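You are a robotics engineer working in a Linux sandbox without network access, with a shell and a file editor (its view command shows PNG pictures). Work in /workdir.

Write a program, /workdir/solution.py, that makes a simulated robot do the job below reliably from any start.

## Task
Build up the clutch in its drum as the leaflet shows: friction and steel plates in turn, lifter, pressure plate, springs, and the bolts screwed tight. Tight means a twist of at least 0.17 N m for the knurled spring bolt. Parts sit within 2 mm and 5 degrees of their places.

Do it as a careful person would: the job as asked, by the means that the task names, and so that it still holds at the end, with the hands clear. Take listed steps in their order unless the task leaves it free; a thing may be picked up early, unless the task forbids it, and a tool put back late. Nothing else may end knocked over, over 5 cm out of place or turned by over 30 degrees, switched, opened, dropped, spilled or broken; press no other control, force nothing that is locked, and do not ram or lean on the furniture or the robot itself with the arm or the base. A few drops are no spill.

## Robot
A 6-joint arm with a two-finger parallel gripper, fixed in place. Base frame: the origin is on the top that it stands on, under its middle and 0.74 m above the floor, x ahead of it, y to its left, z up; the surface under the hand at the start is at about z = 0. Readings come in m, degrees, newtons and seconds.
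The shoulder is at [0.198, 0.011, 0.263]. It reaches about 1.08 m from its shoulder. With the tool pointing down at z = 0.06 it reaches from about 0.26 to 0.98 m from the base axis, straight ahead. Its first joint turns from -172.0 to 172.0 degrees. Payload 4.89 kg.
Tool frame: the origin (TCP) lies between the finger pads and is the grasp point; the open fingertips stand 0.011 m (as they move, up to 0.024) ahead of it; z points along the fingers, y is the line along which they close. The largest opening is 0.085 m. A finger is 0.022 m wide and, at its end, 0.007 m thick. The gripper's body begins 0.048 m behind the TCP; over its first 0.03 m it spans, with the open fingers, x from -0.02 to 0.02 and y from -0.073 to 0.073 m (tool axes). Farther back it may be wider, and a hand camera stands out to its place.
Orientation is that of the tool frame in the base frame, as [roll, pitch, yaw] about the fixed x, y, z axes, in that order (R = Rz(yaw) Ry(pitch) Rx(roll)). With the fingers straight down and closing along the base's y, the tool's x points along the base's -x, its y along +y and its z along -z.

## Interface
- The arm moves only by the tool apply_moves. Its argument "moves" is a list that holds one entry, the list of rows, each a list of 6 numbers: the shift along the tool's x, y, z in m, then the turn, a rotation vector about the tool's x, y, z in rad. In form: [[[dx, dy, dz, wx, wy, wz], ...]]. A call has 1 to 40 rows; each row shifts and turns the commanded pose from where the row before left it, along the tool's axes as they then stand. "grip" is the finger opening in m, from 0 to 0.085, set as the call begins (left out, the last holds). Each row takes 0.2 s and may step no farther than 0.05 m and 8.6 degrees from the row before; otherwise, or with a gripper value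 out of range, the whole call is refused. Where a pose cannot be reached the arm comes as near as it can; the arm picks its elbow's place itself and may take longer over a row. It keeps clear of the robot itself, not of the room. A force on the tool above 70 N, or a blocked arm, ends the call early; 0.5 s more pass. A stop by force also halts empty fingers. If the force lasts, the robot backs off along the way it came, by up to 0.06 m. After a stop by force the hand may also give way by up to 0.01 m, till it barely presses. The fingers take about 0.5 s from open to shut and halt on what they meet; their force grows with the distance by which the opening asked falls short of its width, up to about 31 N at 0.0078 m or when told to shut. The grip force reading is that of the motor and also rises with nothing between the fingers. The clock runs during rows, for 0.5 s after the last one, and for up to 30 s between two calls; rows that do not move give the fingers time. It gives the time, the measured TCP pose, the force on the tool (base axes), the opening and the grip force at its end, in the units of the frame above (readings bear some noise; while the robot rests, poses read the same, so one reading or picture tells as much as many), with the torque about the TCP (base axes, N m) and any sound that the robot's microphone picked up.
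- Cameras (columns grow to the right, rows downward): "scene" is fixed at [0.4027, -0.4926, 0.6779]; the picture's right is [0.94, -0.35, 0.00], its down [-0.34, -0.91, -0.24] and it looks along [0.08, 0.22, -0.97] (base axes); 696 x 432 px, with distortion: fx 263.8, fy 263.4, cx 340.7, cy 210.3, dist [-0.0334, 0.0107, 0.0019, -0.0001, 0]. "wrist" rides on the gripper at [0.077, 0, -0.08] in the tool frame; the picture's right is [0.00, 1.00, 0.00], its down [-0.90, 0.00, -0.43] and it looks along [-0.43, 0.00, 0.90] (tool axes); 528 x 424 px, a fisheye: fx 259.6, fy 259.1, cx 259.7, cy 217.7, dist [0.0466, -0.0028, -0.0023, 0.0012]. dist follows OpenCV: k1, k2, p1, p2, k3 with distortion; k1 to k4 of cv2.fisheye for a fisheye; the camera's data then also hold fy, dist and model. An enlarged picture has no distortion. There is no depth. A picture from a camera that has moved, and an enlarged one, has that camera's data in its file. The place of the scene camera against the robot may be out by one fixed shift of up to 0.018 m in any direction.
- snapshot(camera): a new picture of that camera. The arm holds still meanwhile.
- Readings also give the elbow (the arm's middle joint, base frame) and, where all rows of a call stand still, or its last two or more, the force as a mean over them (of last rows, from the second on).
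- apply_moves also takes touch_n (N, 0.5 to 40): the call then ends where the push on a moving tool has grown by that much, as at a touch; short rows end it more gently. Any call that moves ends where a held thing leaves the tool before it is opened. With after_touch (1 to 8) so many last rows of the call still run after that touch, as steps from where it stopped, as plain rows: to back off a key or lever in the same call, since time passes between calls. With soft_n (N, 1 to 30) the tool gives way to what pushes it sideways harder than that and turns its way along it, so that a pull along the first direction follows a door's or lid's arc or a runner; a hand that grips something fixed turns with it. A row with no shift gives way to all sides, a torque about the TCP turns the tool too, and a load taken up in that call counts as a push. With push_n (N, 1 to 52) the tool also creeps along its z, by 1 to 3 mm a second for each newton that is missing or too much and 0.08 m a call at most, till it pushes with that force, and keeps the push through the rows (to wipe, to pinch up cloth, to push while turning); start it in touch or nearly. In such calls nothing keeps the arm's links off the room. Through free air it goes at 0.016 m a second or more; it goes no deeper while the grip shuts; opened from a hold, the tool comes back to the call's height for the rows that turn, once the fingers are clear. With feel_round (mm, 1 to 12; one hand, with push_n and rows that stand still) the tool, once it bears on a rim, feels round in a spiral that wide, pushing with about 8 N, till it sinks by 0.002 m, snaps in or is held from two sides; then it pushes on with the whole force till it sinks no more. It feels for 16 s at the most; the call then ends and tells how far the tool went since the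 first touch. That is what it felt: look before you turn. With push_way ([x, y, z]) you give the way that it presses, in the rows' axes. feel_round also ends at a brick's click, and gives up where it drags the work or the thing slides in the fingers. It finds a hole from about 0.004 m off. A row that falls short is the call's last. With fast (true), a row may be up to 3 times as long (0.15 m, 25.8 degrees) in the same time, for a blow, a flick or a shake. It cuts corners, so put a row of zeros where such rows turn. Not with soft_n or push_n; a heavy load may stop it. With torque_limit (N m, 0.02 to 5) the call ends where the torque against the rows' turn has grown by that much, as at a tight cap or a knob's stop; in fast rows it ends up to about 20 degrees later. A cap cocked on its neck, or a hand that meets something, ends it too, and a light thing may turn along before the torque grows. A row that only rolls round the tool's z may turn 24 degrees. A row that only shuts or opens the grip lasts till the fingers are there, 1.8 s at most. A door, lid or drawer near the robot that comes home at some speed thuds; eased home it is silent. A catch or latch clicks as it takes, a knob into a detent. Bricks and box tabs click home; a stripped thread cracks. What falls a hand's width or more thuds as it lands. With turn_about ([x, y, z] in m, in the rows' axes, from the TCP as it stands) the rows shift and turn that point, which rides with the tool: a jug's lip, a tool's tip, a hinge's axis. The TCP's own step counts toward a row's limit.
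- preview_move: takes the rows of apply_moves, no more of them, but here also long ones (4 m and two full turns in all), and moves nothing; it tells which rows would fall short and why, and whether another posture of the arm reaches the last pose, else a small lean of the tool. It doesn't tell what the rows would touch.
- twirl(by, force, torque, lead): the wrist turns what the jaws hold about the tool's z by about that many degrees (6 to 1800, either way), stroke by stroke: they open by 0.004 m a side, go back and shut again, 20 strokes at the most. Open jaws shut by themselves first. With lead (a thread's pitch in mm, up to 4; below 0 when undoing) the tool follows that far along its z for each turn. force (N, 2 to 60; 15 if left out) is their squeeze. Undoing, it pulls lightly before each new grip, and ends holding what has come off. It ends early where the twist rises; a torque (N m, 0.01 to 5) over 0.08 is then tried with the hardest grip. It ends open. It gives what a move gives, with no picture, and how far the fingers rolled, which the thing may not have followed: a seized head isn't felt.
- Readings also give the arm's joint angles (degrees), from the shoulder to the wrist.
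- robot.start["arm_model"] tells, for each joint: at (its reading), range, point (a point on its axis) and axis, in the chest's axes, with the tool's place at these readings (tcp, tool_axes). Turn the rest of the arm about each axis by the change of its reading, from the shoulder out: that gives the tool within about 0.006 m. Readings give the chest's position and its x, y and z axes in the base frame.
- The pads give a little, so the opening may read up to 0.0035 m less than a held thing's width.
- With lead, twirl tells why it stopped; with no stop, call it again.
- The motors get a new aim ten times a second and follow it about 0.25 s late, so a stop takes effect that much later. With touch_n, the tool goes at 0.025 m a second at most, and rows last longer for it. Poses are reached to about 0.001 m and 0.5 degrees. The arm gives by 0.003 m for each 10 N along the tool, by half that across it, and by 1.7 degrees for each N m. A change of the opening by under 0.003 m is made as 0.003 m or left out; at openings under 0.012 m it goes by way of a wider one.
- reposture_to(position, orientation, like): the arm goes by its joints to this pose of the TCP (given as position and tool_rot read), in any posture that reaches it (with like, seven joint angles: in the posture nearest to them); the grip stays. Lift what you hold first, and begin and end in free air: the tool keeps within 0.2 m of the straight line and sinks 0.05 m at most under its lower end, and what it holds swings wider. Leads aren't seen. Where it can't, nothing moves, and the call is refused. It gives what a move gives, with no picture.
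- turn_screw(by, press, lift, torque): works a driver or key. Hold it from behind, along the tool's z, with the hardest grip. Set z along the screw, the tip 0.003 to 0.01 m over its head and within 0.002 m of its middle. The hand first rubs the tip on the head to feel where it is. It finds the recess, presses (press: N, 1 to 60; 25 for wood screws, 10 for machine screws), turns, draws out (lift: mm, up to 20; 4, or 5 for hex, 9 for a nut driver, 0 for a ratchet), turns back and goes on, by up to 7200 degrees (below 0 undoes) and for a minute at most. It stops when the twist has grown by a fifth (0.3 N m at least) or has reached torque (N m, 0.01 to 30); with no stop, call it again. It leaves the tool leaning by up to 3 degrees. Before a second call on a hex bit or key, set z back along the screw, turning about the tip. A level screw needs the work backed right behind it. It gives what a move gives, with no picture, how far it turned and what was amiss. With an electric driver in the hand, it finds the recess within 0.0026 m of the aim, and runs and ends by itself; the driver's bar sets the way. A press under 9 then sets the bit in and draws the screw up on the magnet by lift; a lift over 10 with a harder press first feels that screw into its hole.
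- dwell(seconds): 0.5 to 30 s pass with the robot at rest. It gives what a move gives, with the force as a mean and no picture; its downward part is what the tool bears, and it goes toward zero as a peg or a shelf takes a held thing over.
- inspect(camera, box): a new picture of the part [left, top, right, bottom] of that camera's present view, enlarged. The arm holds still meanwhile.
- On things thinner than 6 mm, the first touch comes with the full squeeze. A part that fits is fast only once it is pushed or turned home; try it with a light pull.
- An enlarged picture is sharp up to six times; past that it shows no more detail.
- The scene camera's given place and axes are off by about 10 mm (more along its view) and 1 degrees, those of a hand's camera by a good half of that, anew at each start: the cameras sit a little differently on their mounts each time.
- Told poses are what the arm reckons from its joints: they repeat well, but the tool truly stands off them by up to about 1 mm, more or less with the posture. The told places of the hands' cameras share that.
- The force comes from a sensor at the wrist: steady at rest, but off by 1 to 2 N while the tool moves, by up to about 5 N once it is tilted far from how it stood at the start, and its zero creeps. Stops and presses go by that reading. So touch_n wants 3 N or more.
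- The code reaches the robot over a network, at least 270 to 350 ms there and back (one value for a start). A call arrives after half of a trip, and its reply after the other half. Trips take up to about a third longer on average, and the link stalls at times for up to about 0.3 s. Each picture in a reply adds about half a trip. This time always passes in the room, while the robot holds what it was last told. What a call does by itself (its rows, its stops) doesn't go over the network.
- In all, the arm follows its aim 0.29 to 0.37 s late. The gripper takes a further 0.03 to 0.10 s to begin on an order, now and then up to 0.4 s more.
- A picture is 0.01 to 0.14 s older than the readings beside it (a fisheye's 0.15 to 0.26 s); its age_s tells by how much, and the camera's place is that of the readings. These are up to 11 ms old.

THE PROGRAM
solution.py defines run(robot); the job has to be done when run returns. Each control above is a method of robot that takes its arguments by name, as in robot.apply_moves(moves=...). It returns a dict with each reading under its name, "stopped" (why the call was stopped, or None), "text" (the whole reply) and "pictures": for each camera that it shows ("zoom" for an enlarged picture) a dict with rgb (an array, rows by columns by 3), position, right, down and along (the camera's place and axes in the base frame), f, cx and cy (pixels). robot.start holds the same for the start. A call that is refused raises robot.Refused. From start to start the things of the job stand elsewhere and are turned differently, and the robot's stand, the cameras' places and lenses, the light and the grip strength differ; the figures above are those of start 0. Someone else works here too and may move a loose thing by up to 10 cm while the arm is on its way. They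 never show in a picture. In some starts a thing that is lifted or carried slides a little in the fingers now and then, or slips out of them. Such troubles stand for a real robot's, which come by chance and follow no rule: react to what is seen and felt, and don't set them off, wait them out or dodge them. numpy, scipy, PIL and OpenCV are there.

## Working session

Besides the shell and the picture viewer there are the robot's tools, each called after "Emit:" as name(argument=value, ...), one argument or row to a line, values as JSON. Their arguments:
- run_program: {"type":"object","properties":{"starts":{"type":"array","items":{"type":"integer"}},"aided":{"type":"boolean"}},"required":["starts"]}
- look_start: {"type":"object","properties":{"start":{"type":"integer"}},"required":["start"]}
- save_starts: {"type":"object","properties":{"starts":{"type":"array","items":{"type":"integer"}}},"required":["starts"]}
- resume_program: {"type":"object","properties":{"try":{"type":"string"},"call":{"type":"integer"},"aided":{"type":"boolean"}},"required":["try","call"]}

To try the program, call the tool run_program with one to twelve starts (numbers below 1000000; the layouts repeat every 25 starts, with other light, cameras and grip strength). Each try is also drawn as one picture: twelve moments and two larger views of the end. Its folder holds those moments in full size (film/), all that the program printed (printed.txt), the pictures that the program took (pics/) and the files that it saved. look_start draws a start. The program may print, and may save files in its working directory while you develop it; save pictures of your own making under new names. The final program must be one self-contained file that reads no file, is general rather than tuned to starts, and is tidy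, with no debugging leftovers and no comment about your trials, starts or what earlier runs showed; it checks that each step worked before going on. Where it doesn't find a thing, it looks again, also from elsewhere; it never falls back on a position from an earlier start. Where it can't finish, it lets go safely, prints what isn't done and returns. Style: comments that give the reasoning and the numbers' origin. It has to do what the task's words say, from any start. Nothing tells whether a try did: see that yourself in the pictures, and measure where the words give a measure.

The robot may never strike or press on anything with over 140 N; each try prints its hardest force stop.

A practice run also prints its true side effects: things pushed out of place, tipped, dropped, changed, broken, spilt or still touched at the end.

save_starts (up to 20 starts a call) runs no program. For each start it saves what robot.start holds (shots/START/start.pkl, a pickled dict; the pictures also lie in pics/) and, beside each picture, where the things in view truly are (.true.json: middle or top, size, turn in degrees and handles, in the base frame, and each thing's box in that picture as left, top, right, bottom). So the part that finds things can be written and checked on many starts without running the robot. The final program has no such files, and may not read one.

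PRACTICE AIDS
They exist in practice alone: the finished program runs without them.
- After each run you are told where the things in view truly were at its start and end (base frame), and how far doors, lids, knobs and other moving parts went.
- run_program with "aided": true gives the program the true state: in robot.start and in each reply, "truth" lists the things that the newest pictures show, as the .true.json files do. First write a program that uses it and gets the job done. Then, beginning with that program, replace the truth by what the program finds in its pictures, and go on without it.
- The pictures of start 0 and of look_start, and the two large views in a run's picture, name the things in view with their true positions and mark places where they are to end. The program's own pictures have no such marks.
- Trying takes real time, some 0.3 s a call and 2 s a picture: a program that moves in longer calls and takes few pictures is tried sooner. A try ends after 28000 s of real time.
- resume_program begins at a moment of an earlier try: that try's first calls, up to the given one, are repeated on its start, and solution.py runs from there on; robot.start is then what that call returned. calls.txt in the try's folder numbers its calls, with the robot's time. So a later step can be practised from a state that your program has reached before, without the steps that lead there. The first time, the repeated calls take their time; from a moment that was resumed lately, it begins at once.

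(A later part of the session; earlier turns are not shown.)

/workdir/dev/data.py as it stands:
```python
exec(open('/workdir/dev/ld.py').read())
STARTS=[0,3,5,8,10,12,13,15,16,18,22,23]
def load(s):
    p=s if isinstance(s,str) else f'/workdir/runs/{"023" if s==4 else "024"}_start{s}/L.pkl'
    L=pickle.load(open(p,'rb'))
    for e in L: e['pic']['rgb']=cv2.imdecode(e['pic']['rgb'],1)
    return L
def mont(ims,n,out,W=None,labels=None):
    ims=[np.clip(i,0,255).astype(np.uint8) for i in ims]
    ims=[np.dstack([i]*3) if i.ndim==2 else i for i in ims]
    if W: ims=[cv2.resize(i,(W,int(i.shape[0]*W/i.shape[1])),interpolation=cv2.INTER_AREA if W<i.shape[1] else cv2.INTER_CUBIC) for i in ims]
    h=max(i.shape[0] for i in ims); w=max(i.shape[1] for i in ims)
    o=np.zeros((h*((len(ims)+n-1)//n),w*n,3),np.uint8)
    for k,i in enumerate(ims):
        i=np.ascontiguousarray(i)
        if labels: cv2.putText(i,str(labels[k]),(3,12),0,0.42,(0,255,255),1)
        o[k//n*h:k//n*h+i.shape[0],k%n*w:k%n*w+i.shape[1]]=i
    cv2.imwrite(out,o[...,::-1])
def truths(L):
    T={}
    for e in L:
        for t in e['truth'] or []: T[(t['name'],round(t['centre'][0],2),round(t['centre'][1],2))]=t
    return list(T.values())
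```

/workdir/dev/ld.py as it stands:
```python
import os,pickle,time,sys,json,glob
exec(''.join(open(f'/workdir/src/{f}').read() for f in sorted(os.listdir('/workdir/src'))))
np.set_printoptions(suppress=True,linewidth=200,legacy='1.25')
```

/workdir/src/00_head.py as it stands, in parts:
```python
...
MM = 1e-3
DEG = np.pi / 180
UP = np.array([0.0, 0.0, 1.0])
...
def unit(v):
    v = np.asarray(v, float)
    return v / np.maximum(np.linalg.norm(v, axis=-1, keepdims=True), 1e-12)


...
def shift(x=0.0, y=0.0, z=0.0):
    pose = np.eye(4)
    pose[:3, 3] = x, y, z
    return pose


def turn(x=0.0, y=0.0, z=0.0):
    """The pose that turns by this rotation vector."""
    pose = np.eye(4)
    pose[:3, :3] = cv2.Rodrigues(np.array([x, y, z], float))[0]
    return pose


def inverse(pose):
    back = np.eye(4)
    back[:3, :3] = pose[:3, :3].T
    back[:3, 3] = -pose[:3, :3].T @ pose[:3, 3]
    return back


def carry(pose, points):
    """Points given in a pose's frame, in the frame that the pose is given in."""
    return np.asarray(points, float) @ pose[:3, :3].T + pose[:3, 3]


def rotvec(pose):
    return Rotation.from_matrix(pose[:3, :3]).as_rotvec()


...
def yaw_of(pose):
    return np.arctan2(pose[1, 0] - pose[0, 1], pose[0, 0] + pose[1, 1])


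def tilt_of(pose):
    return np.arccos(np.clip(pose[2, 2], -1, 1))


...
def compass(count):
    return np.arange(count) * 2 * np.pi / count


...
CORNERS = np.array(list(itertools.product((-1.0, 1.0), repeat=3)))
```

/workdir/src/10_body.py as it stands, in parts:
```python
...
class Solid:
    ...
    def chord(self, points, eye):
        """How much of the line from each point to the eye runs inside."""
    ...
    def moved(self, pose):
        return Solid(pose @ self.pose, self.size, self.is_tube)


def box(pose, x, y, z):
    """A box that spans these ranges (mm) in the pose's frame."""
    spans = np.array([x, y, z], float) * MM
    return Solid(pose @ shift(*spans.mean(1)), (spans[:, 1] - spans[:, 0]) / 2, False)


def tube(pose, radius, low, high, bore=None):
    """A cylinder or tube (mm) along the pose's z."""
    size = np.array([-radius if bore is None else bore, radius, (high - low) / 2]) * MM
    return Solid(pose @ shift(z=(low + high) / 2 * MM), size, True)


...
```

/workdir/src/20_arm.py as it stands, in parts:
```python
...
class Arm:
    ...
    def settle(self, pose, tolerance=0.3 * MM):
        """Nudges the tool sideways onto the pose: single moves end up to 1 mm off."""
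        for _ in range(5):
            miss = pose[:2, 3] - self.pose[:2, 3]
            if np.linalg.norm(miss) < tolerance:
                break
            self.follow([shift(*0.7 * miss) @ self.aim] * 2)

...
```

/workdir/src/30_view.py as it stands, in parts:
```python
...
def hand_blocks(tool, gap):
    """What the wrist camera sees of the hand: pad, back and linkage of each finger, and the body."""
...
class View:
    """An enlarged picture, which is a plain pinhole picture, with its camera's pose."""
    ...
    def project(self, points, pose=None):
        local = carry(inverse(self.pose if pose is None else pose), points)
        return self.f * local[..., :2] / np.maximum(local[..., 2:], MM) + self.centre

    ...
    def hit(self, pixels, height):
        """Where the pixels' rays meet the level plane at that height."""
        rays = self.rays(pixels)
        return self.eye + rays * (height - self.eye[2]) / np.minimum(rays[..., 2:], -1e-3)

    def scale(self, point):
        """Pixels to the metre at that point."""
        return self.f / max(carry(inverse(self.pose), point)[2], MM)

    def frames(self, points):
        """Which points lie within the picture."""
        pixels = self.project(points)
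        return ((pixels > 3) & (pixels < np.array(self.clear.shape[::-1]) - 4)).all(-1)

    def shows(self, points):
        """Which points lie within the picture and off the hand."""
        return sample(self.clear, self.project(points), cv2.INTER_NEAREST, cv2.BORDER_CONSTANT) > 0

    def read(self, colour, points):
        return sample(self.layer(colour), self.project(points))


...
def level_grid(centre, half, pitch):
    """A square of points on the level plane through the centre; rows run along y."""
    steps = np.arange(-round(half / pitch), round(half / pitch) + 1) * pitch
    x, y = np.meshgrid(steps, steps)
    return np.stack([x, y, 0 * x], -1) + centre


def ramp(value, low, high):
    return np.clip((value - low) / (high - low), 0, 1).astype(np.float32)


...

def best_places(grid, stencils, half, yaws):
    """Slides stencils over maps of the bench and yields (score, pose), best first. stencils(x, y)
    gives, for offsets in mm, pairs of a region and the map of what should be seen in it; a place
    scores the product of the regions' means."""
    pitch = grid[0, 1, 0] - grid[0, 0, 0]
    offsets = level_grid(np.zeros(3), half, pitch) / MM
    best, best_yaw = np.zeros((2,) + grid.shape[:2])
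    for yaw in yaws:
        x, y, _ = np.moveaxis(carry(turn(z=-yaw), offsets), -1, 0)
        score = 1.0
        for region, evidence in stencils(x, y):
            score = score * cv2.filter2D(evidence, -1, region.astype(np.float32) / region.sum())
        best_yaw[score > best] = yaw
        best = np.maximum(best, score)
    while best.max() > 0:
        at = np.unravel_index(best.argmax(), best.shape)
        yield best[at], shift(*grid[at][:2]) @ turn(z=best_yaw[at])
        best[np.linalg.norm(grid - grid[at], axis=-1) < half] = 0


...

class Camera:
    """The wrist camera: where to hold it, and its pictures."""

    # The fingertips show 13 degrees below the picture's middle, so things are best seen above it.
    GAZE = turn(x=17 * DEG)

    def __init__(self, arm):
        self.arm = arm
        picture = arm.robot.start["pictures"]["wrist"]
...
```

View /tmp/a.png

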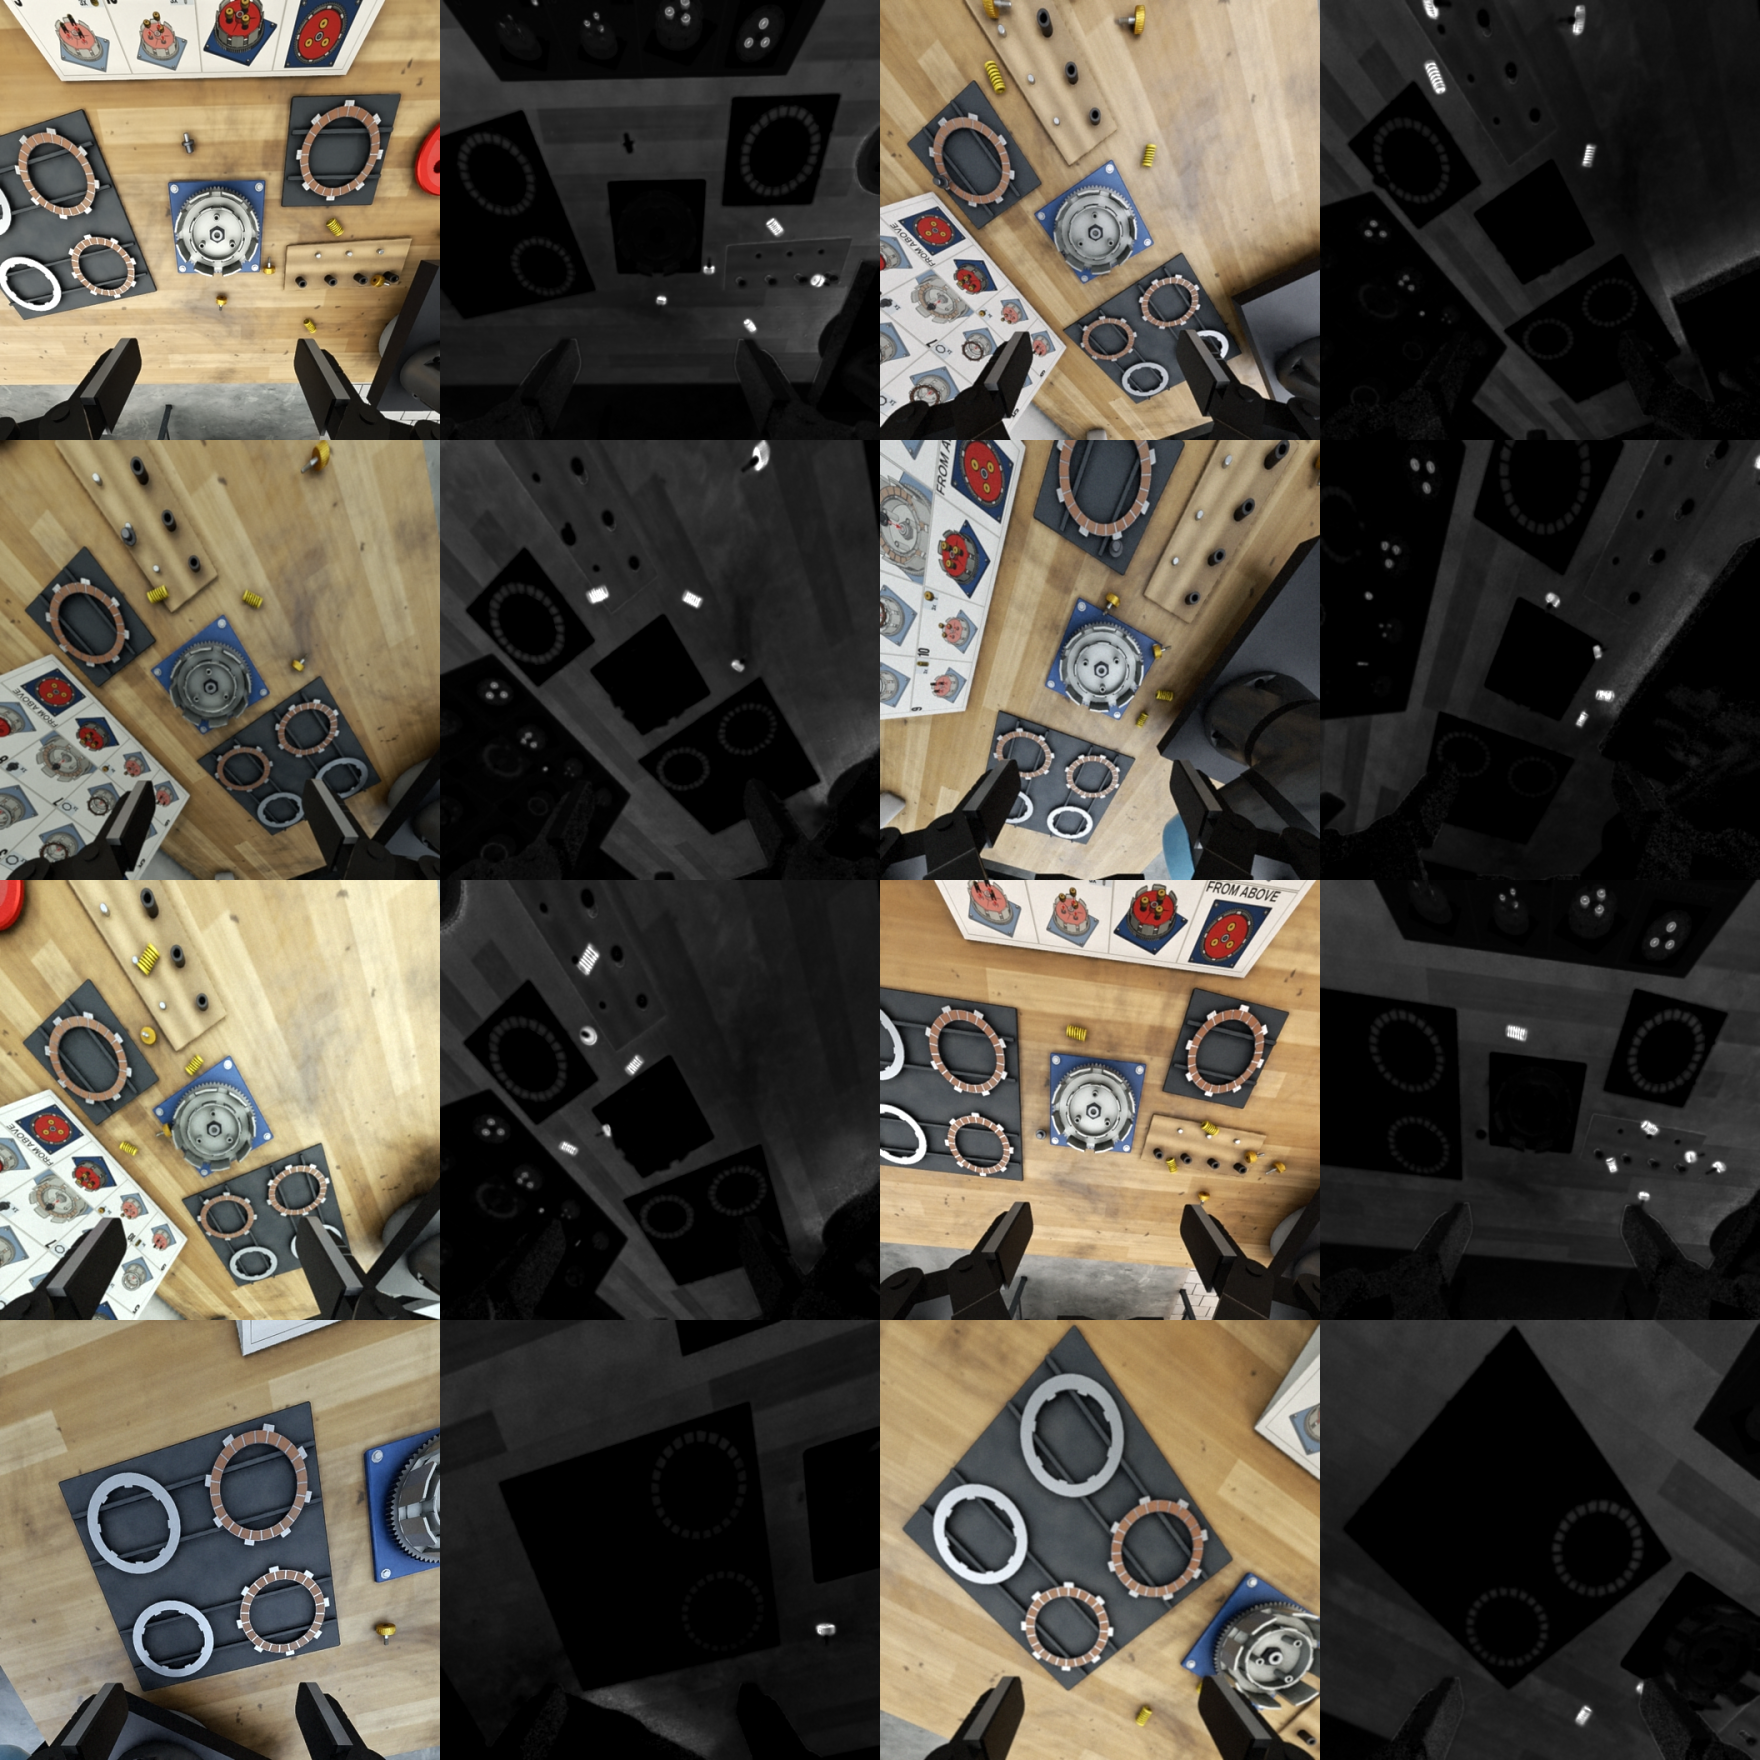

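```bash
cd /workdir && cat > src/40_fit.py <<'E'


# ---------------------------------------------------------------- fitting shapes to pictures

def polyline(corners, pitch=2.0, closed=False):
    """Edge points (x, y, z, direction) along a line through corners given in mm."""
    corners = np.array(list(corners) + list(corners[:closed]), float)
    rows = []
    for a, b in zip(corners, corners[1:]):
        count = max(1, round(np.linalg.norm(b - a) / pitch))
        rows += [np.r_[(a + (b - a) * (i + 0.5) / count) * MM, unit(b - a)] for i in range(count)]
    return np.array(rows)


def circle(radius, height, pitch=2.0):
    angles = compass(round(2 * np.pi * radius / pitch))
    cos, sin = np.cos(angles), np.sin(angles)
    return np.c_[radius * MM * cos, radius * MM * sin, height * MM + 0 * cos, -sin, cos, 0 * cos]


def rectangle(x, y, height, pitch):
    return polyline([(x, y, height), (-x, y, height), (-x, -y, height), (x, -y, height)], pitch, closed=True)


def copies(edges, poses):
    return np.vstack([np.c_[carry(pose, edges[:, :3]), edges[:, 3:] @ pose[:3, :3].T] for pose in poses])


def spokes(count, radius=0.0, first=0.0):
    """Frames at even angles round z, radius mm out."""
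    return [turn(z=first + angle) @ shift(radius * MM) for angle in compass(count)]


def hidden(points, eye, solids, graze=0.4 * MM):
    middle = points.mean(0)
    spread = np.linalg.norm(points - middle, axis=1).max()
    sight = unit(eye - middle)
    depth = np.zeros(len(points))
    for solid in solids:
        offset = solid.pose[:3, 3] - middle
        if offset @ offset - max(offset @ sight, 0) ** 2 < (spread + solid.bound) ** 2:
            depth += solid.chord(points, eye)
    return depth > graze


class Shape:
    """What a thing looks like: its edges, the round solids (barrels) whose flanks show as edges
    too, and the solids that hide them. tone turns a picture into the one that edges are sought in."""

    def __init__(self, solids, edges, barrels=(), tone=log_colour, outline_only=False):
        self.solids, self.edges, self.barrels = solids, np.vstack(edges), barrels
        self.tone, self.outline_only = tone, outline_only

    def at(self, pose):
        return [solid.moved(pose) for solid in self.solids]

    def seen_from(self, eye, pose):
        """The edge points that show from the eye, with the ways along and across the edge."""
        eye = carry(inverse(pose), eye)
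        edges = [self.edges]
        for barrel in self.barrels:
            x, y, _ = carry(inverse(barrel.pose), eye)
            _, radius, half = barrel.size
            if np.hypot(x, y) > radius:
                count = round(half / (0.7 * MM))
                flank = np.tile([radius, 0, 0, 0, 0, 1], (count, 1))
                flank[:, 2] = half * ((2 * np.arange(count) + 1) / count - 1)
                aside = np.arccos(radius / np.hypot(x, y))
                edges.append(copies(flank, [barrel.pose @ turn(z=np.arctan2(y, x) + a) for a in (-aside, aside)]))
        edges = np.vstack(edges)
        across = np.cross(edges[:, 3:], unit(edges[:, :3] - eye))
        keep = (np.linalg.norm(across, axis=1) > 0.3) & ~hidden(edges[:, :3], eye, self.solids)
        points, ways, across = edges[keep, :3], edges[keep, 3:], unit(across[keep])
        if self.outline_only:
            left, right = (hidden(2 * (points + side * MM * across) - eye, eye, self.solids, 0) for side in (-1, 1))
            points, ways, across = (rows[left != right] for rows in (points, ways, across))
        return carry(pose, points), ways @ pose[:3, :3].T, across @ pose[:3, :3].T


def find_edges(shape, pose, view, reach, others=()):
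    """Looks for the clearest edge within reach across each of the shape's edge points. Returns the
    points, the ways across, the offsets found and how sure each is (0 to 1)."""
    points, ways, across = shape.seen_from(view.eye, pose)
    keep = view.frames(points) & ~hidden(points, view.eye, view.hand + list(others))
    points, ways, across = points[keep], ways[keep], across[keep]
    grain = view.grain(pose[:3, 3])
    reach = max(reach, 1.5 * grain)
    steps = np.arange(-round(2 * reach / grain) - 3, round(2 * reach / grain) + 4) * grain / 2
    strip = (points[:, None, None] + across[:, None, None] * steps[:, None, None]
             + ways[:, None, None] * grain * np.array([-1.0, 0.0, 1.0])[:, None])
    profile = np.atleast_3d(view.read(shape.tone, strip).mean(2))
    slope = np.linalg.norm(profile[:, 4:] - profile[:, :-4], axis=-1)
    before, middle, after = slope[:, :-2], slope[:, 1:-1], slope[:, 2:]
    peaks = middle * ((middle >= before) & (middle >= after))
    best = np.arange(len(points)), (np.sqrt(peaks) * np.exp(-0.5 * (steps[3:-3] / reach) ** 2)).argmax(1)
    # The top of a parabola through the peak and its neighbours.
    between = (after - before)[best] / np.maximum(2 * (2 * middle - before - after)[best], 1e-6)
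    offsets = steps[3:-3][best[1]] + between.clip(-0.5, 0.5) * grain / 2
    return points, across, offsets, ramp(peaks[best], 0.04, 0.2)


def support(shape, pose, views, others=(), slack=0.4 * MM):
    """The share of the shape's edges that the pictures show where this pose puts them."""
    found = []
    for view in views:
        near = max(slack, 0.8 * view.grain(pose[:3, 3]))
        _, _, offsets, sure = find_edges(shape, pose, view, 2.5 * near, others)
        found.append(sure * ramp(abs(offsets), 1.5 * near, 0.5 * near))
    found = np.concatenate(found)
    return found.sum() / max(len(found), 20)


def fit(shape, pose, views, reach=3 * MM, give=(10, 10, 10, 20, 20, 20), others=()):
    """Refines a pose till the shape's edges lie on those in the pictures. give is how far (mm,
    degrees; base axes) the pose may be off; it holds back whatever the pictures do not settle."""
    guess = pose
    stiffness = np.diag(1 / (np.array(give) * np.repeat([MM, DEG], 3)) ** 2)
    for stage in range(6):
        near = max(reach * 0.65 ** stage, 0.6 * MM)
        slopes, misses, weights, scales = [], [], [], []
        for view in views:
            points, across, offsets, sure = find_edges(shape, pose, view, near, others)
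            grain = view.grain(pose[:3, 3])
            slopes.append(np.c_[across, np.cross(points - pose[:3, 3], across)])
            misses.append(offsets)
            weights.append(sure / max(grain, near / 2) ** 2)
            scales.append(np.full(len(sure), max(near / 3, grain / 2)))
        slopes, misses, weights, scales = map(np.concatenate, (slopes, misses, weights, scales))
        drift = np.r_[pose[:3, 3] - guess[:3, 3], rotvec(pose @ inverse(guess))]
        step = np.zeros(6)
        for _ in range(5):
            pull = slopes.T * weights / (1 + ((misses - slopes @ step) / scales) ** 2)
            step = np.linalg.solve(pull @ slopes + stiffness, pull @ misses - stiffness @ drift)
        pose = shift(*pose[:3, 3] + step[:3]) @ turn(*step[3:]) @ shift(*-pose[:3, 3]) @ pose
    return pose


def search(shape, view, centre, half, postures, pitch, spacing, colour=None):
    """Slides the shape in each posture over the level plane through the centre and yields (score,
    pose), best first. The score tells how well the edges' directions agree, whatever their contrast;
    with colour, it also counts how much of that colour lies at the shape's middle."""
    grid = level_grid(centre, half + np.linalg.norm(shape.edges[:, :3], axis=1).max(), pitch)
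    fine = view.read(shape.tone, grid[:, :, None] + CORNERS[::2] * [pitch / 4, pitch / 4, 0]).mean(2)
    down, right = np.gradient(np.atleast_3d(cv2.GaussianBlur(fine, (0, 0), 0.6)), axis=(0, 1))
    # Squaring a gradient as a complex number makes dark-to-light and light-to-dark the same.
    field = ((right + 1j * down) ** 2).sum(-1)
    field *= view.shows(grid) / (abs(field) + 0.06 ** 2)
    field = [cv2.GaussianBlur(part.astype(np.float32), (0, 0), 0.8) for part in (field.real, field.imag)]
    weight = 1.0 * (abs(grid - centre).max(-1) <= half)
    if colour is not None:
        weight *= ramp(cv2.GaussianBlur(view.read(colour, grid), (0, 0), 3 * MM / pitch), 0.1, 0.7)

    def scores(posture):
        points, ways, _ = shape.seen_from(view.eye, shift(*centre) @ posture)
        spots, ahead = (view.hit(view.project(at), centre[2]) for at in (points, points + 0.1 * MM * ways))
        normals = -(unit(ahead - spots) @ [1, 1j, 0]) ** 2
        cells = np.rint((spots - centre)[:, :2] / pitch).astype(int)
        size = abs(cells).max()
        stencil = np.zeros((2 * size + 1,) * 2, np.complex64)
        np.add.at(stencil, (cells[:, 1] + size, cells[:, 0] + size), normals / len(normals))
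        return sum(cv2.filter2D(part, -1, kernel, borderType=cv2.BORDER_CONSTANT)
                   for part, kernel in zip(field, (stencil.real, stencil.imag))) * weight

    return best_places(grid, postures, scores, spacing)
E
python3 - <<'E'
p='/workdir/src/30_view.py'; s=open(p).read()
i=s.index('def best_places'); j=s.index('class Camera')
s=s[:i]+'''def yellowness(rgb):
    """Wood stays under a ratio of 1.8 in any light; springs and bolt heads lie above 2.5."""
    red, green, blue = np.moveaxis(rgb + 12, -1, 0)
    return ramp(np.minimum(red, green) / blue, 1.8, 2.5)


def log_colour(rgb):
    """In logarithms an edge is as clear in shade as in full light."""
    return np.log(rgb + 20)


def best_places(grid, postures, scores, spacing):
    """Yields (score, pose) over a grid of places, best first and at least spacing apart;
    scores(posture) rates every place for one posture."""
    best, which = np.zeros(grid.shape[:2]), np.zeros(grid.shape[:2], int)
    for index, posture in enumerate(postures):
        score = scores(posture)
        which[score > best] = index
        best = np.maximum(best, score)
    while best.max() > 0:
        at = np.unravel_index(best.argmax(), best.shape)
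        yield best[at], shift(*grid[at]) @ postures[which[at]]
        best[np.linalg.norm(grid - grid[at], axis=-1) < spacing] = 0


def stencil_places(grid, stencils, half, yaws):
    """Slides stencils over maps of the bench. stencils(x, y) gives, for offsets in mm, pairs of a
    region and the map of what should be seen in it; a place scores the product of their means."""
    offsets = level_grid(np.zeros(3), half, grid[0, 1, 0] - grid[0, 0, 0]) / MM

    def scores(posture):
        x, y, _ = np.moveaxis(carry(inverse(posture), offsets), -1, 0)
        return np.prod([cv2.filter2D(evidence, -1, region.astype(np.float32) / region.sum())
                        for region, evidence in stencils(x, y)], 0)

    return best_places(grid * [1, 1, 0], [turn(z=yaw) for yaw in yaws], scores, half)


def drum_guesses(view):
    """Likely places of the drum's blue base, 170 mm square, of which the gear leaves the corners."""
    grid = level_grid(10 * MM * UP, 1.0, 4 * MM)
    blue, wood = (view.read(colour, grid) * view.shows(grid) for colour in (blueness, woodness))
    bench = ramp(cv2.blur(wood, (70, 70)), 0, 0.3)

    def stencils(x, y):
        square, radius = np.maximum(abs(x), abs(y)), np.hypot(x, y)
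        return [((square < 83) & (radius > 78), blue), (radius < 65, (1 - blue) * (1 - wood)),
                ((square > 92) & (square < 115), (1 - blue) * bench)]

    return stencil_places(grid, stencils, 0.165, compass(48)[:12])


'''+s[j:]
s=s.replace('''    def scale(self, point):
        """Pixels to the metre at that point."""
        return self.f / max(carry(inverse(self.pose), point)[2], MM)
''','''    def grain(self, point):
        """The size of a pixel at that point; no less than 0.2 mm, the width of a worn edge."""
        return max(carry(inverse(self.pose), point)[2] / self.f, 0.2 * MM)
''')
open(p,'w').write(s)
E
cat > src/50_things.py <<'E'


# ---------------------------------------------------------------------------------- the things

POSTS = spokes(3, 30)
POST_TOP, SHAFT_TOP, BASKET_TOP = 62.6, 50.7, 71.5


def drum_shape():
    """Base, gear, basket of eight two-faced fingers, hub, nut, hollow shaft and three posts."""
    solids = ([box(np.eye(4), (-85, 85), (-85, 85), (0, 10)), tube(np.eye(4), 75, 17, 30),
               tube(np.eye(4), 68, 10, 37), tube(np.eye(4), 47, 37, 57.5, bore=41),
               tube(np.eye(4), 13, 37, 41.6), tube(np.eye(4), 9.3, 37, SHAFT_TOP, bore=5)]
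              + [tube(post, 5, 37, POST_TOP) for post in POSTS]
              + [tube(corner, 7.5, 10, 13) for corner in spokes(4, 104.6, 45 * DEG)]
              + [box(face, (64.3, 68.2), (-9.2, 9.2), (30, BASKET_TOP - 0.5))
                 for first in (-14.5, 14.5) for face in spokes(8, first=first * DEG)])
    finger = [polyline([(68.1, 10.3, BASKET_TOP), (63.9, 26.5, BASKET_TOP), (55.4, 40.9, BASKET_TOP)], 4),
              polyline([(65.2, 9.5, BASKET_TOP), (61.1, 25.3, BASKET_TOP), (52.8, 39.4, BASKET_TOP)], 4)]
    nut = [corner[:3, 3] / MM + 41.6 * UP for corner in spokes(6, 15.1)]
    return Shape(solids, [rectangle(85, 85, 10, 4), copies(np.vstack(finger), spokes(8)),
                          polyline(nut, 2.5, closed=True), circle(9.3, SHAFT_TOP), circle(41, 57.5, 8),
                          copies(circle(3.1, POST_TOP, 1.2), POSTS)])


DRUM = drum_shape()
E
cat >> dev/data.py <<'E'
def V(e,fix=np.eye(4)): return View(e['pic'],fix,hand_blocks(e['tool'],e['gap']))
def draw(shape,pose,v,im=None,k=1,others=(),reach=0.8e-3):
    im=cv2.resize(v.rgb,None,fx=k,fy=k,interpolation=cv2.INTER_CUBIC) if im is None else im
    p,a,o,s=find_edges(shape,pose,v,reach,others)
    for q,oo,ss in zip(v.project(p),o,s):
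        cv2.circle(im,tuple(int(c) for c in ((q+0.5)*k-0.5)*16),16,(0,255,0) if ss>0.5 and abs(oo)<max(4e-4,0.8*v.grain(pose[:3,3])) else (255,0,255),-1,cv2.LINE_AA,4)
    return im
E
cat > /tmp/a.py <<'E'
exec(open('/workdir/dev/data.py').read())
for s in STARTS+[4]:
    L=load(s); sc,D=next(drum_guesses(View(L[0]['pic']))); t=time.time(); out=[]; ims=[]
    for e in L:
        if e['tag'] in('drumfar','drum'):
            v=V(e); sc,P=next(search(DRUM,v,D[:3,3],0.05,[turn(z=y) for y in compass(120)[:30]],1.5*MM,0.01))
            c=[fit(DRUM,P@turn(z=y),[v],3*MM,(5,5,10,1,1,3)) for y in compass(4)]
            su=[support(DRUM,p,[v]) for p in c]; P=c[np.argmax(su)]
            out.append(f'{sc:.2f} {max(su):.2f}/{sorted(su)[-2]:.2f} {yaw_of(P)/DEG:.1f}')
            if s==0: ims.append(draw(DRUM,P,v,k=2)[200:900,200:900])
    print(s,' | '.join(out),round(time.time()-t,1))
    if s==0: mont([ims[i] for i in (0,4,5,6)],2,'/tmp/a.png')
E
python3 /tmp/a.py
```

```text
0 0.68 0.84/0.74 -89.8 | 0.68 0.77/0.70 -89.8 | 0.72 0.78/0.68 -89.7 | 0.72 0.83/0.73 -89.8 | 0.69 0.76/0.64 -89.9 | 0.63 0.77/0.65 -89.9 | 0.61 0.72/0.65 -90.7 | 0.65 0.77/0.66 -89.7 3.3
3 0.76 0.53/0.48 -0.4 | 0.77 0.71/0.64 -0.4 | 0.76 0.75/0.66 -0.4 | 0.76 0.79/0.71 -0.4 | 0.72 0.78/0.61 -0.6 | 0.69 0.54/0.52 -0.5 | 0.65 0.75/0.68 -0.4 | 0.64 0.54/0.49 -0.4 3.1
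5 0.73 0.52/0.49 -0.6 | 0.73 0.53/0.48 -0.4 | 0.76 0.85/0.75 -0.4 | 0.73 0.78/0.68 -0.7 | 0.60 0.78/0.67 -0.6 | 0.59 0.60/0.54 0.0 | 0.45 0.51/0.49 89.6 | 0.72 0.74/0.65 -0.1 3.2
8 0.72 0.82/0.71 -0.2 | 0.77 0.84/0.73 -0.2 | 0.75 0.83/0.72 -0.2 | 0.71 0.81/0.71 -0.3 | 0.66 0.43/0.40 -0.1 | 0.61 0.42/0.40 -0.4 | 0.60 0.44/0.42 -0.4 | 0.61 0.46/0.43 0.1 3.4
10 0.74 0.81/0.71 0.5 | 0.72 0.82/0.71 0.4 | 0.71 0.54/0.49 0.4 | 0.73 0.79/0.69 0.1 | 0.61 0.79/0.48 0.3 | 0.62 0.52/0.47 0.5 | 0.62 0.52/0.50 0.3 | 0.56 0.55/0.51 0.6 3.5
12 0.69 0.58/0.53 45.7 | 0.66 0.41/0.40 -134.7 | 0.73 0.50/0.47 45.7 | 0.77 0.79/0.70 45.7 | 0.70 0.48/0.46 45.5 | 0.70 0.48/0.47 46.0 | 0.65 0.42/0.41 45.5 | 0.64 0.43/0.42 -44.7 3.5
13 0.73 0.76/0.45 -0.1 | 0.74 0.81/0.70 -0.2 | 0.75 0.79/0.70 -0.2 | 0.71 0.75/0.66 -0.3 | 0.68 0.81/0.71 -0.3 | 0.58 0.76/0.69 -0.1 | 0.67 0.72/0.46 -0.0 | 0.71 0.75/0.66 -0.2 3.5
15 0.61 0.64/0.44 45.3 | 0.67 0.77/0.55 45.2 | 0.67 0.60/0.55 45.2 | 0.63 0.42/0.41 45.1 | 0.50 0.39/0.34 44.9 | 0.57 0.45/0.41 45.2 | 0.47 0.36/0.34 48.0 | 0.39 0.39/0.35 45.5 3.6
16 0.63 0.84/0.75 -90.7 | 0.65 0.80/0.71 -90.7 | 0.64 0.76/0.67 -90.7 | 0.63 0.84/0.72 -90.7 | 0.59 0.48/0.44 -90.7 | 0.54 0.51/0.50 -90.7 | 0.53 0.68/0.48 -91.7 | 0.53 0.34/0.32 -93.3 3.5
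18 0.74 0.44/0.44 90.0 | 0.76 0.68/0.63 0.0 | 0.76 0.68/0.45 0.1 | 0.76 0.76/0.48 0.1 | 0.69 0.45/0.40 0.1 | 0.66 0.39/0.36 -0.1 | 0.61 0.42/0.36 0.2 | 0.64 0.40/0.39 -89.9 3.5
22 0.63 0.55/0.53 0.1 | 0.63 0.53/0.49 0.2 | 0.62 0.46/0.41 0.1 | 0.61 0.46/0.42 0.0 | 0.51 0.43/0.42 0.3 | 0.45 0.37/0.34 0.4 | 0.48 0.46/0.44 0.2 | 0.48 0.41/0.41 -0.1 3.4
23 0.59 0.52/0.49 -90.0 | 0.60 0.62/0.58 -89.9 | 0.59 0.73/0.66 -89.9 | 0.62 0.76/0.68 -89.9 | 0.49 0.51/0.47 -90.3 | 0.48 0.28/0.27 -179.8 | 0.43 0.30/0.30 -89.3 | 0.45 0.27/0.26 -0.0 3.4
4 0.74 0.59/0.54 45.4 | 0.68 0.56/0.45 45.3 | 0.69 0.81/0.71 45.4 | 0.76 0.85/0.73 45.4 | 0.70 0.44/0.42 45.5 | 0.68 0.64/0.63 45.4 | 0.66 0.48/0.44 45.3 | 0.72 0.51/0.49 44.9 3.7
```

View /tmp/a.png

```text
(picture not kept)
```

```bash
cd /workdir && cat > /tmp/a.py <<'E'
exec(open('/workdir/dev/data.py').read())
OUT={}
def first_fit(v,D):
    c=[next(search(DRUM,v,D[:3,3]+z*MM*UP,0.04,[turn(z=y) for y in compass(120)[:30]],1.5*MM,0.01)) for z in (-12,-6,0,6,12)]
    sc,P=max(c,key=lambda x:x[0])
    c=[fit(DRUM,P@turn(z=y),[v],3*MM,(5,5,10,1,1,3)) for y in compass(4)]
    su=[support(DRUM,p,[v]) for p in c]; return sc,su,c[np.argmax(su)]
for s in STARTS+[4]:
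    L=load(s); sc,D=next(drum_guesses(View(L[0]['pic']))); t=time.time(); out=[]; OUT[s]=[]
    for i,e in enumerate(L):
        if e['tag'] in('drumfar','drum'):
            v=V(e); sc,su,P=first_fit(v,D); OUT[s].append((i,P))
            out.append(f'{sc:.2f} {max(su):.2f}/{sorted(su)[-2]:.2f} {P[2,3]/MM:.1f}')
    print(s,' | '.join(out),round(time.time()-t,1))
pickle.dump(OUT,open('/tmp/drumfits.pkl','wb'))
E
python3 /tmp/a.py
```

```text
0 0.68 0.84/0.74 0.0 | 0.68 0.77/0.70 0.9 | 0.72 0.78/0.68 0.9 | 0.72 0.83/0.73 0.4 | 0.69 0.76/0.64 0.3 | 0.63 0.77/0.65 0.6 | 0.61 0.72/0.65 -1.5 | 0.65 0.77/0.66 0.9 11.5
3 0.76 0.53/0.48 2.3 | 0.77 0.71/0.64 -5.0 | 0.78 0.77/0.70 -5.5 | 0.77 0.70/0.64 -3.5 | 0.76 0.77/0.65 -4.0 | 0.69 0.54/0.52 -2.1 | 0.65 0.75/0.68 -3.8 | 0.71 0.74/0.67 -4.5 10.7
5 0.74 0.82/0.71 -6.7 | 0.75 0.85/0.74 -7.2 | 0.79 0.86/0.75 -7.4 | 0.78 0.85/0.75 -7.4 | 0.73 0.76/0.68 -9.0 | 0.65 0.77/0.68 -8.3 | 0.69 0.77/0.50 -11.5 | 0.73 0.79/0.70 -3.5 10.5
8 0.72 0.82/0.71 1.4 | 0.77 0.84/0.73 1.1 | 0.75 0.83/0.72 1.9 | 0.71 0.81/0.71 1.5 | 0.66 0.43/0.40 -0.7 | 0.65 0.46/0.43 -4.4 | 0.60 0.44/0.42 0.2 | 0.65 0.75/0.68 2.8 10.1
10 0.79 0.81/0.71 -6.5 | 0.74 0.83/0.73 -6.6 | 0.73 0.53/0.49 -9.0 | 0.78 0.83/0.73 -7.4 | 0.71 0.76/0.67 -7.1 | 0.63 0.41/0.41 -7.3 | 0.65 0.48/0.46 -7.3 | 0.72 0.77/0.67 -6.8 9.8
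12 0.69 0.58/0.53 3.4 | 0.68 0.45/0.44 -6.5 | 0.73 0.50/0.47 -2.7 | 0.77 0.80/0.55 -3.4 | 0.70 0.48/0.46 -0.6 | 0.70 0.48/0.47 -2.5 | 0.65 0.42/0.41 -4.4 | 0.65 0.43/0.39 -6.5 10.3
13 0.78 0.81/0.70 -6.2 | 0.77 0.81/0.70 -6.6 | 0.79 0.79/0.70 -6.8 | 0.77 0.80/0.71 -6.4 | 0.79 0.82/0.72 -5.2 | 0.72 0.77/0.69 -6.5 | 0.77 0.79/0.69 -5.2 | 0.71 0.75/0.66 -1.2 10.5
15 0.70 0.77/0.68 10.5 | 0.73 0.75/0.65 9.8 | 0.71 0.54/0.51 7.0 | 0.68 0.50/0.47 11.3 | 0.56 0.29/0.28 10.1 | 0.50 0.45/0.43 -0.4 | 0.49 0.33/0.33 5.5 | 0.54 0.29/0.29 11.6 11.6
16 0.66 0.84/0.75 -6.5 | 0.67 0.80/0.71 -5.9 | 0.68 0.77/0.71 -5.7 | 0.68 0.84/0.72 -6.5 | 0.61 0.79/0.65 -4.7 | 0.57 0.79/0.70 -3.1 | 0.53 0.68/0.48 -2.9 | 0.56 0.37/0.36 -6.3 11.0
18 0.74 0.44/0.44 -4.0 | 0.76 0.68/0.63 -1.6 | 0.76 0.68/0.45 -0.3 | 0.76 0.76/0.48 -2.2 | 0.69 0.45/0.40 -3.4 | 0.66 0.39/0.36 0.7 | 0.61 0.42/0.36 -0.7 | 0.64 0.40/0.39 -0.0 10.3
22 0.70 0.57/0.51 -8.3 | 0.74 0.53/0.49 -8.1 | 0.77 0.82/0.52 -16.1 | 0.70 0.52/0.47 -12.1 | 0.71 0.47/0.47 -12.7 | 0.72 0.61/0.42 -11.2 | 0.60 0.39/0.39 -11.8 | 0.60 0.35/0.34 -11.0 10.9
23 0.53 0.77/0.71 3.6 | 0.61 0.73/0.68 3.1 | 0.59 0.73/0.66 2.3 | 0.62 0.76/0.68 2.6 | 0.50 0.50/0.46 1.6 | 0.48 0.72/0.65 3.7 | 0.44 0.52/0.50 6.9 | 0.47 0.47/0.46 6.1 10.8
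4 0.77 0.80/0.72 -3.1 | 0.70 0.43/0.43 -3.5 | 0.69 0.81/0.71 -2.7 | 0.76 0.84/0.73 -3.5 | 0.71 0.66/0.52 -4.7 | 0.68 0.64/0.63 -5.0 | 0.66 0.48/0.44 -1.1 | 0.72 0.51/0.49 -1.9 11.0
```

```bash
cd /workdir && cat > /tmp/b.py <<'E'
exec(open('/workdir/dev/data.py').read())
OUT=pickle.load(open('/tmp/drumfits.pkl','rb')); ims=[]
for s,k in ((12,4),(8,4),(15,5),(18,0)):
    L=load(s); i,P=OUT[s][k]; v=V(L[i]); c=(v.project(P[:3,3]+0.03*UP)*2).astype(int).clip(350,700)
    ims.append(draw(DRUM,P,v,k=2)[c[1]-350:c[1]+350,c[0]-350:c[0]+350]); print(tilt_of(P)/DEG)
mont(ims,2,'/tmp/a.png')
E
python3 /tmp/b.py
```

```text
1.2968248513795853
0.5354453543202209
1.4260996488012914
0.7656845056974922
```

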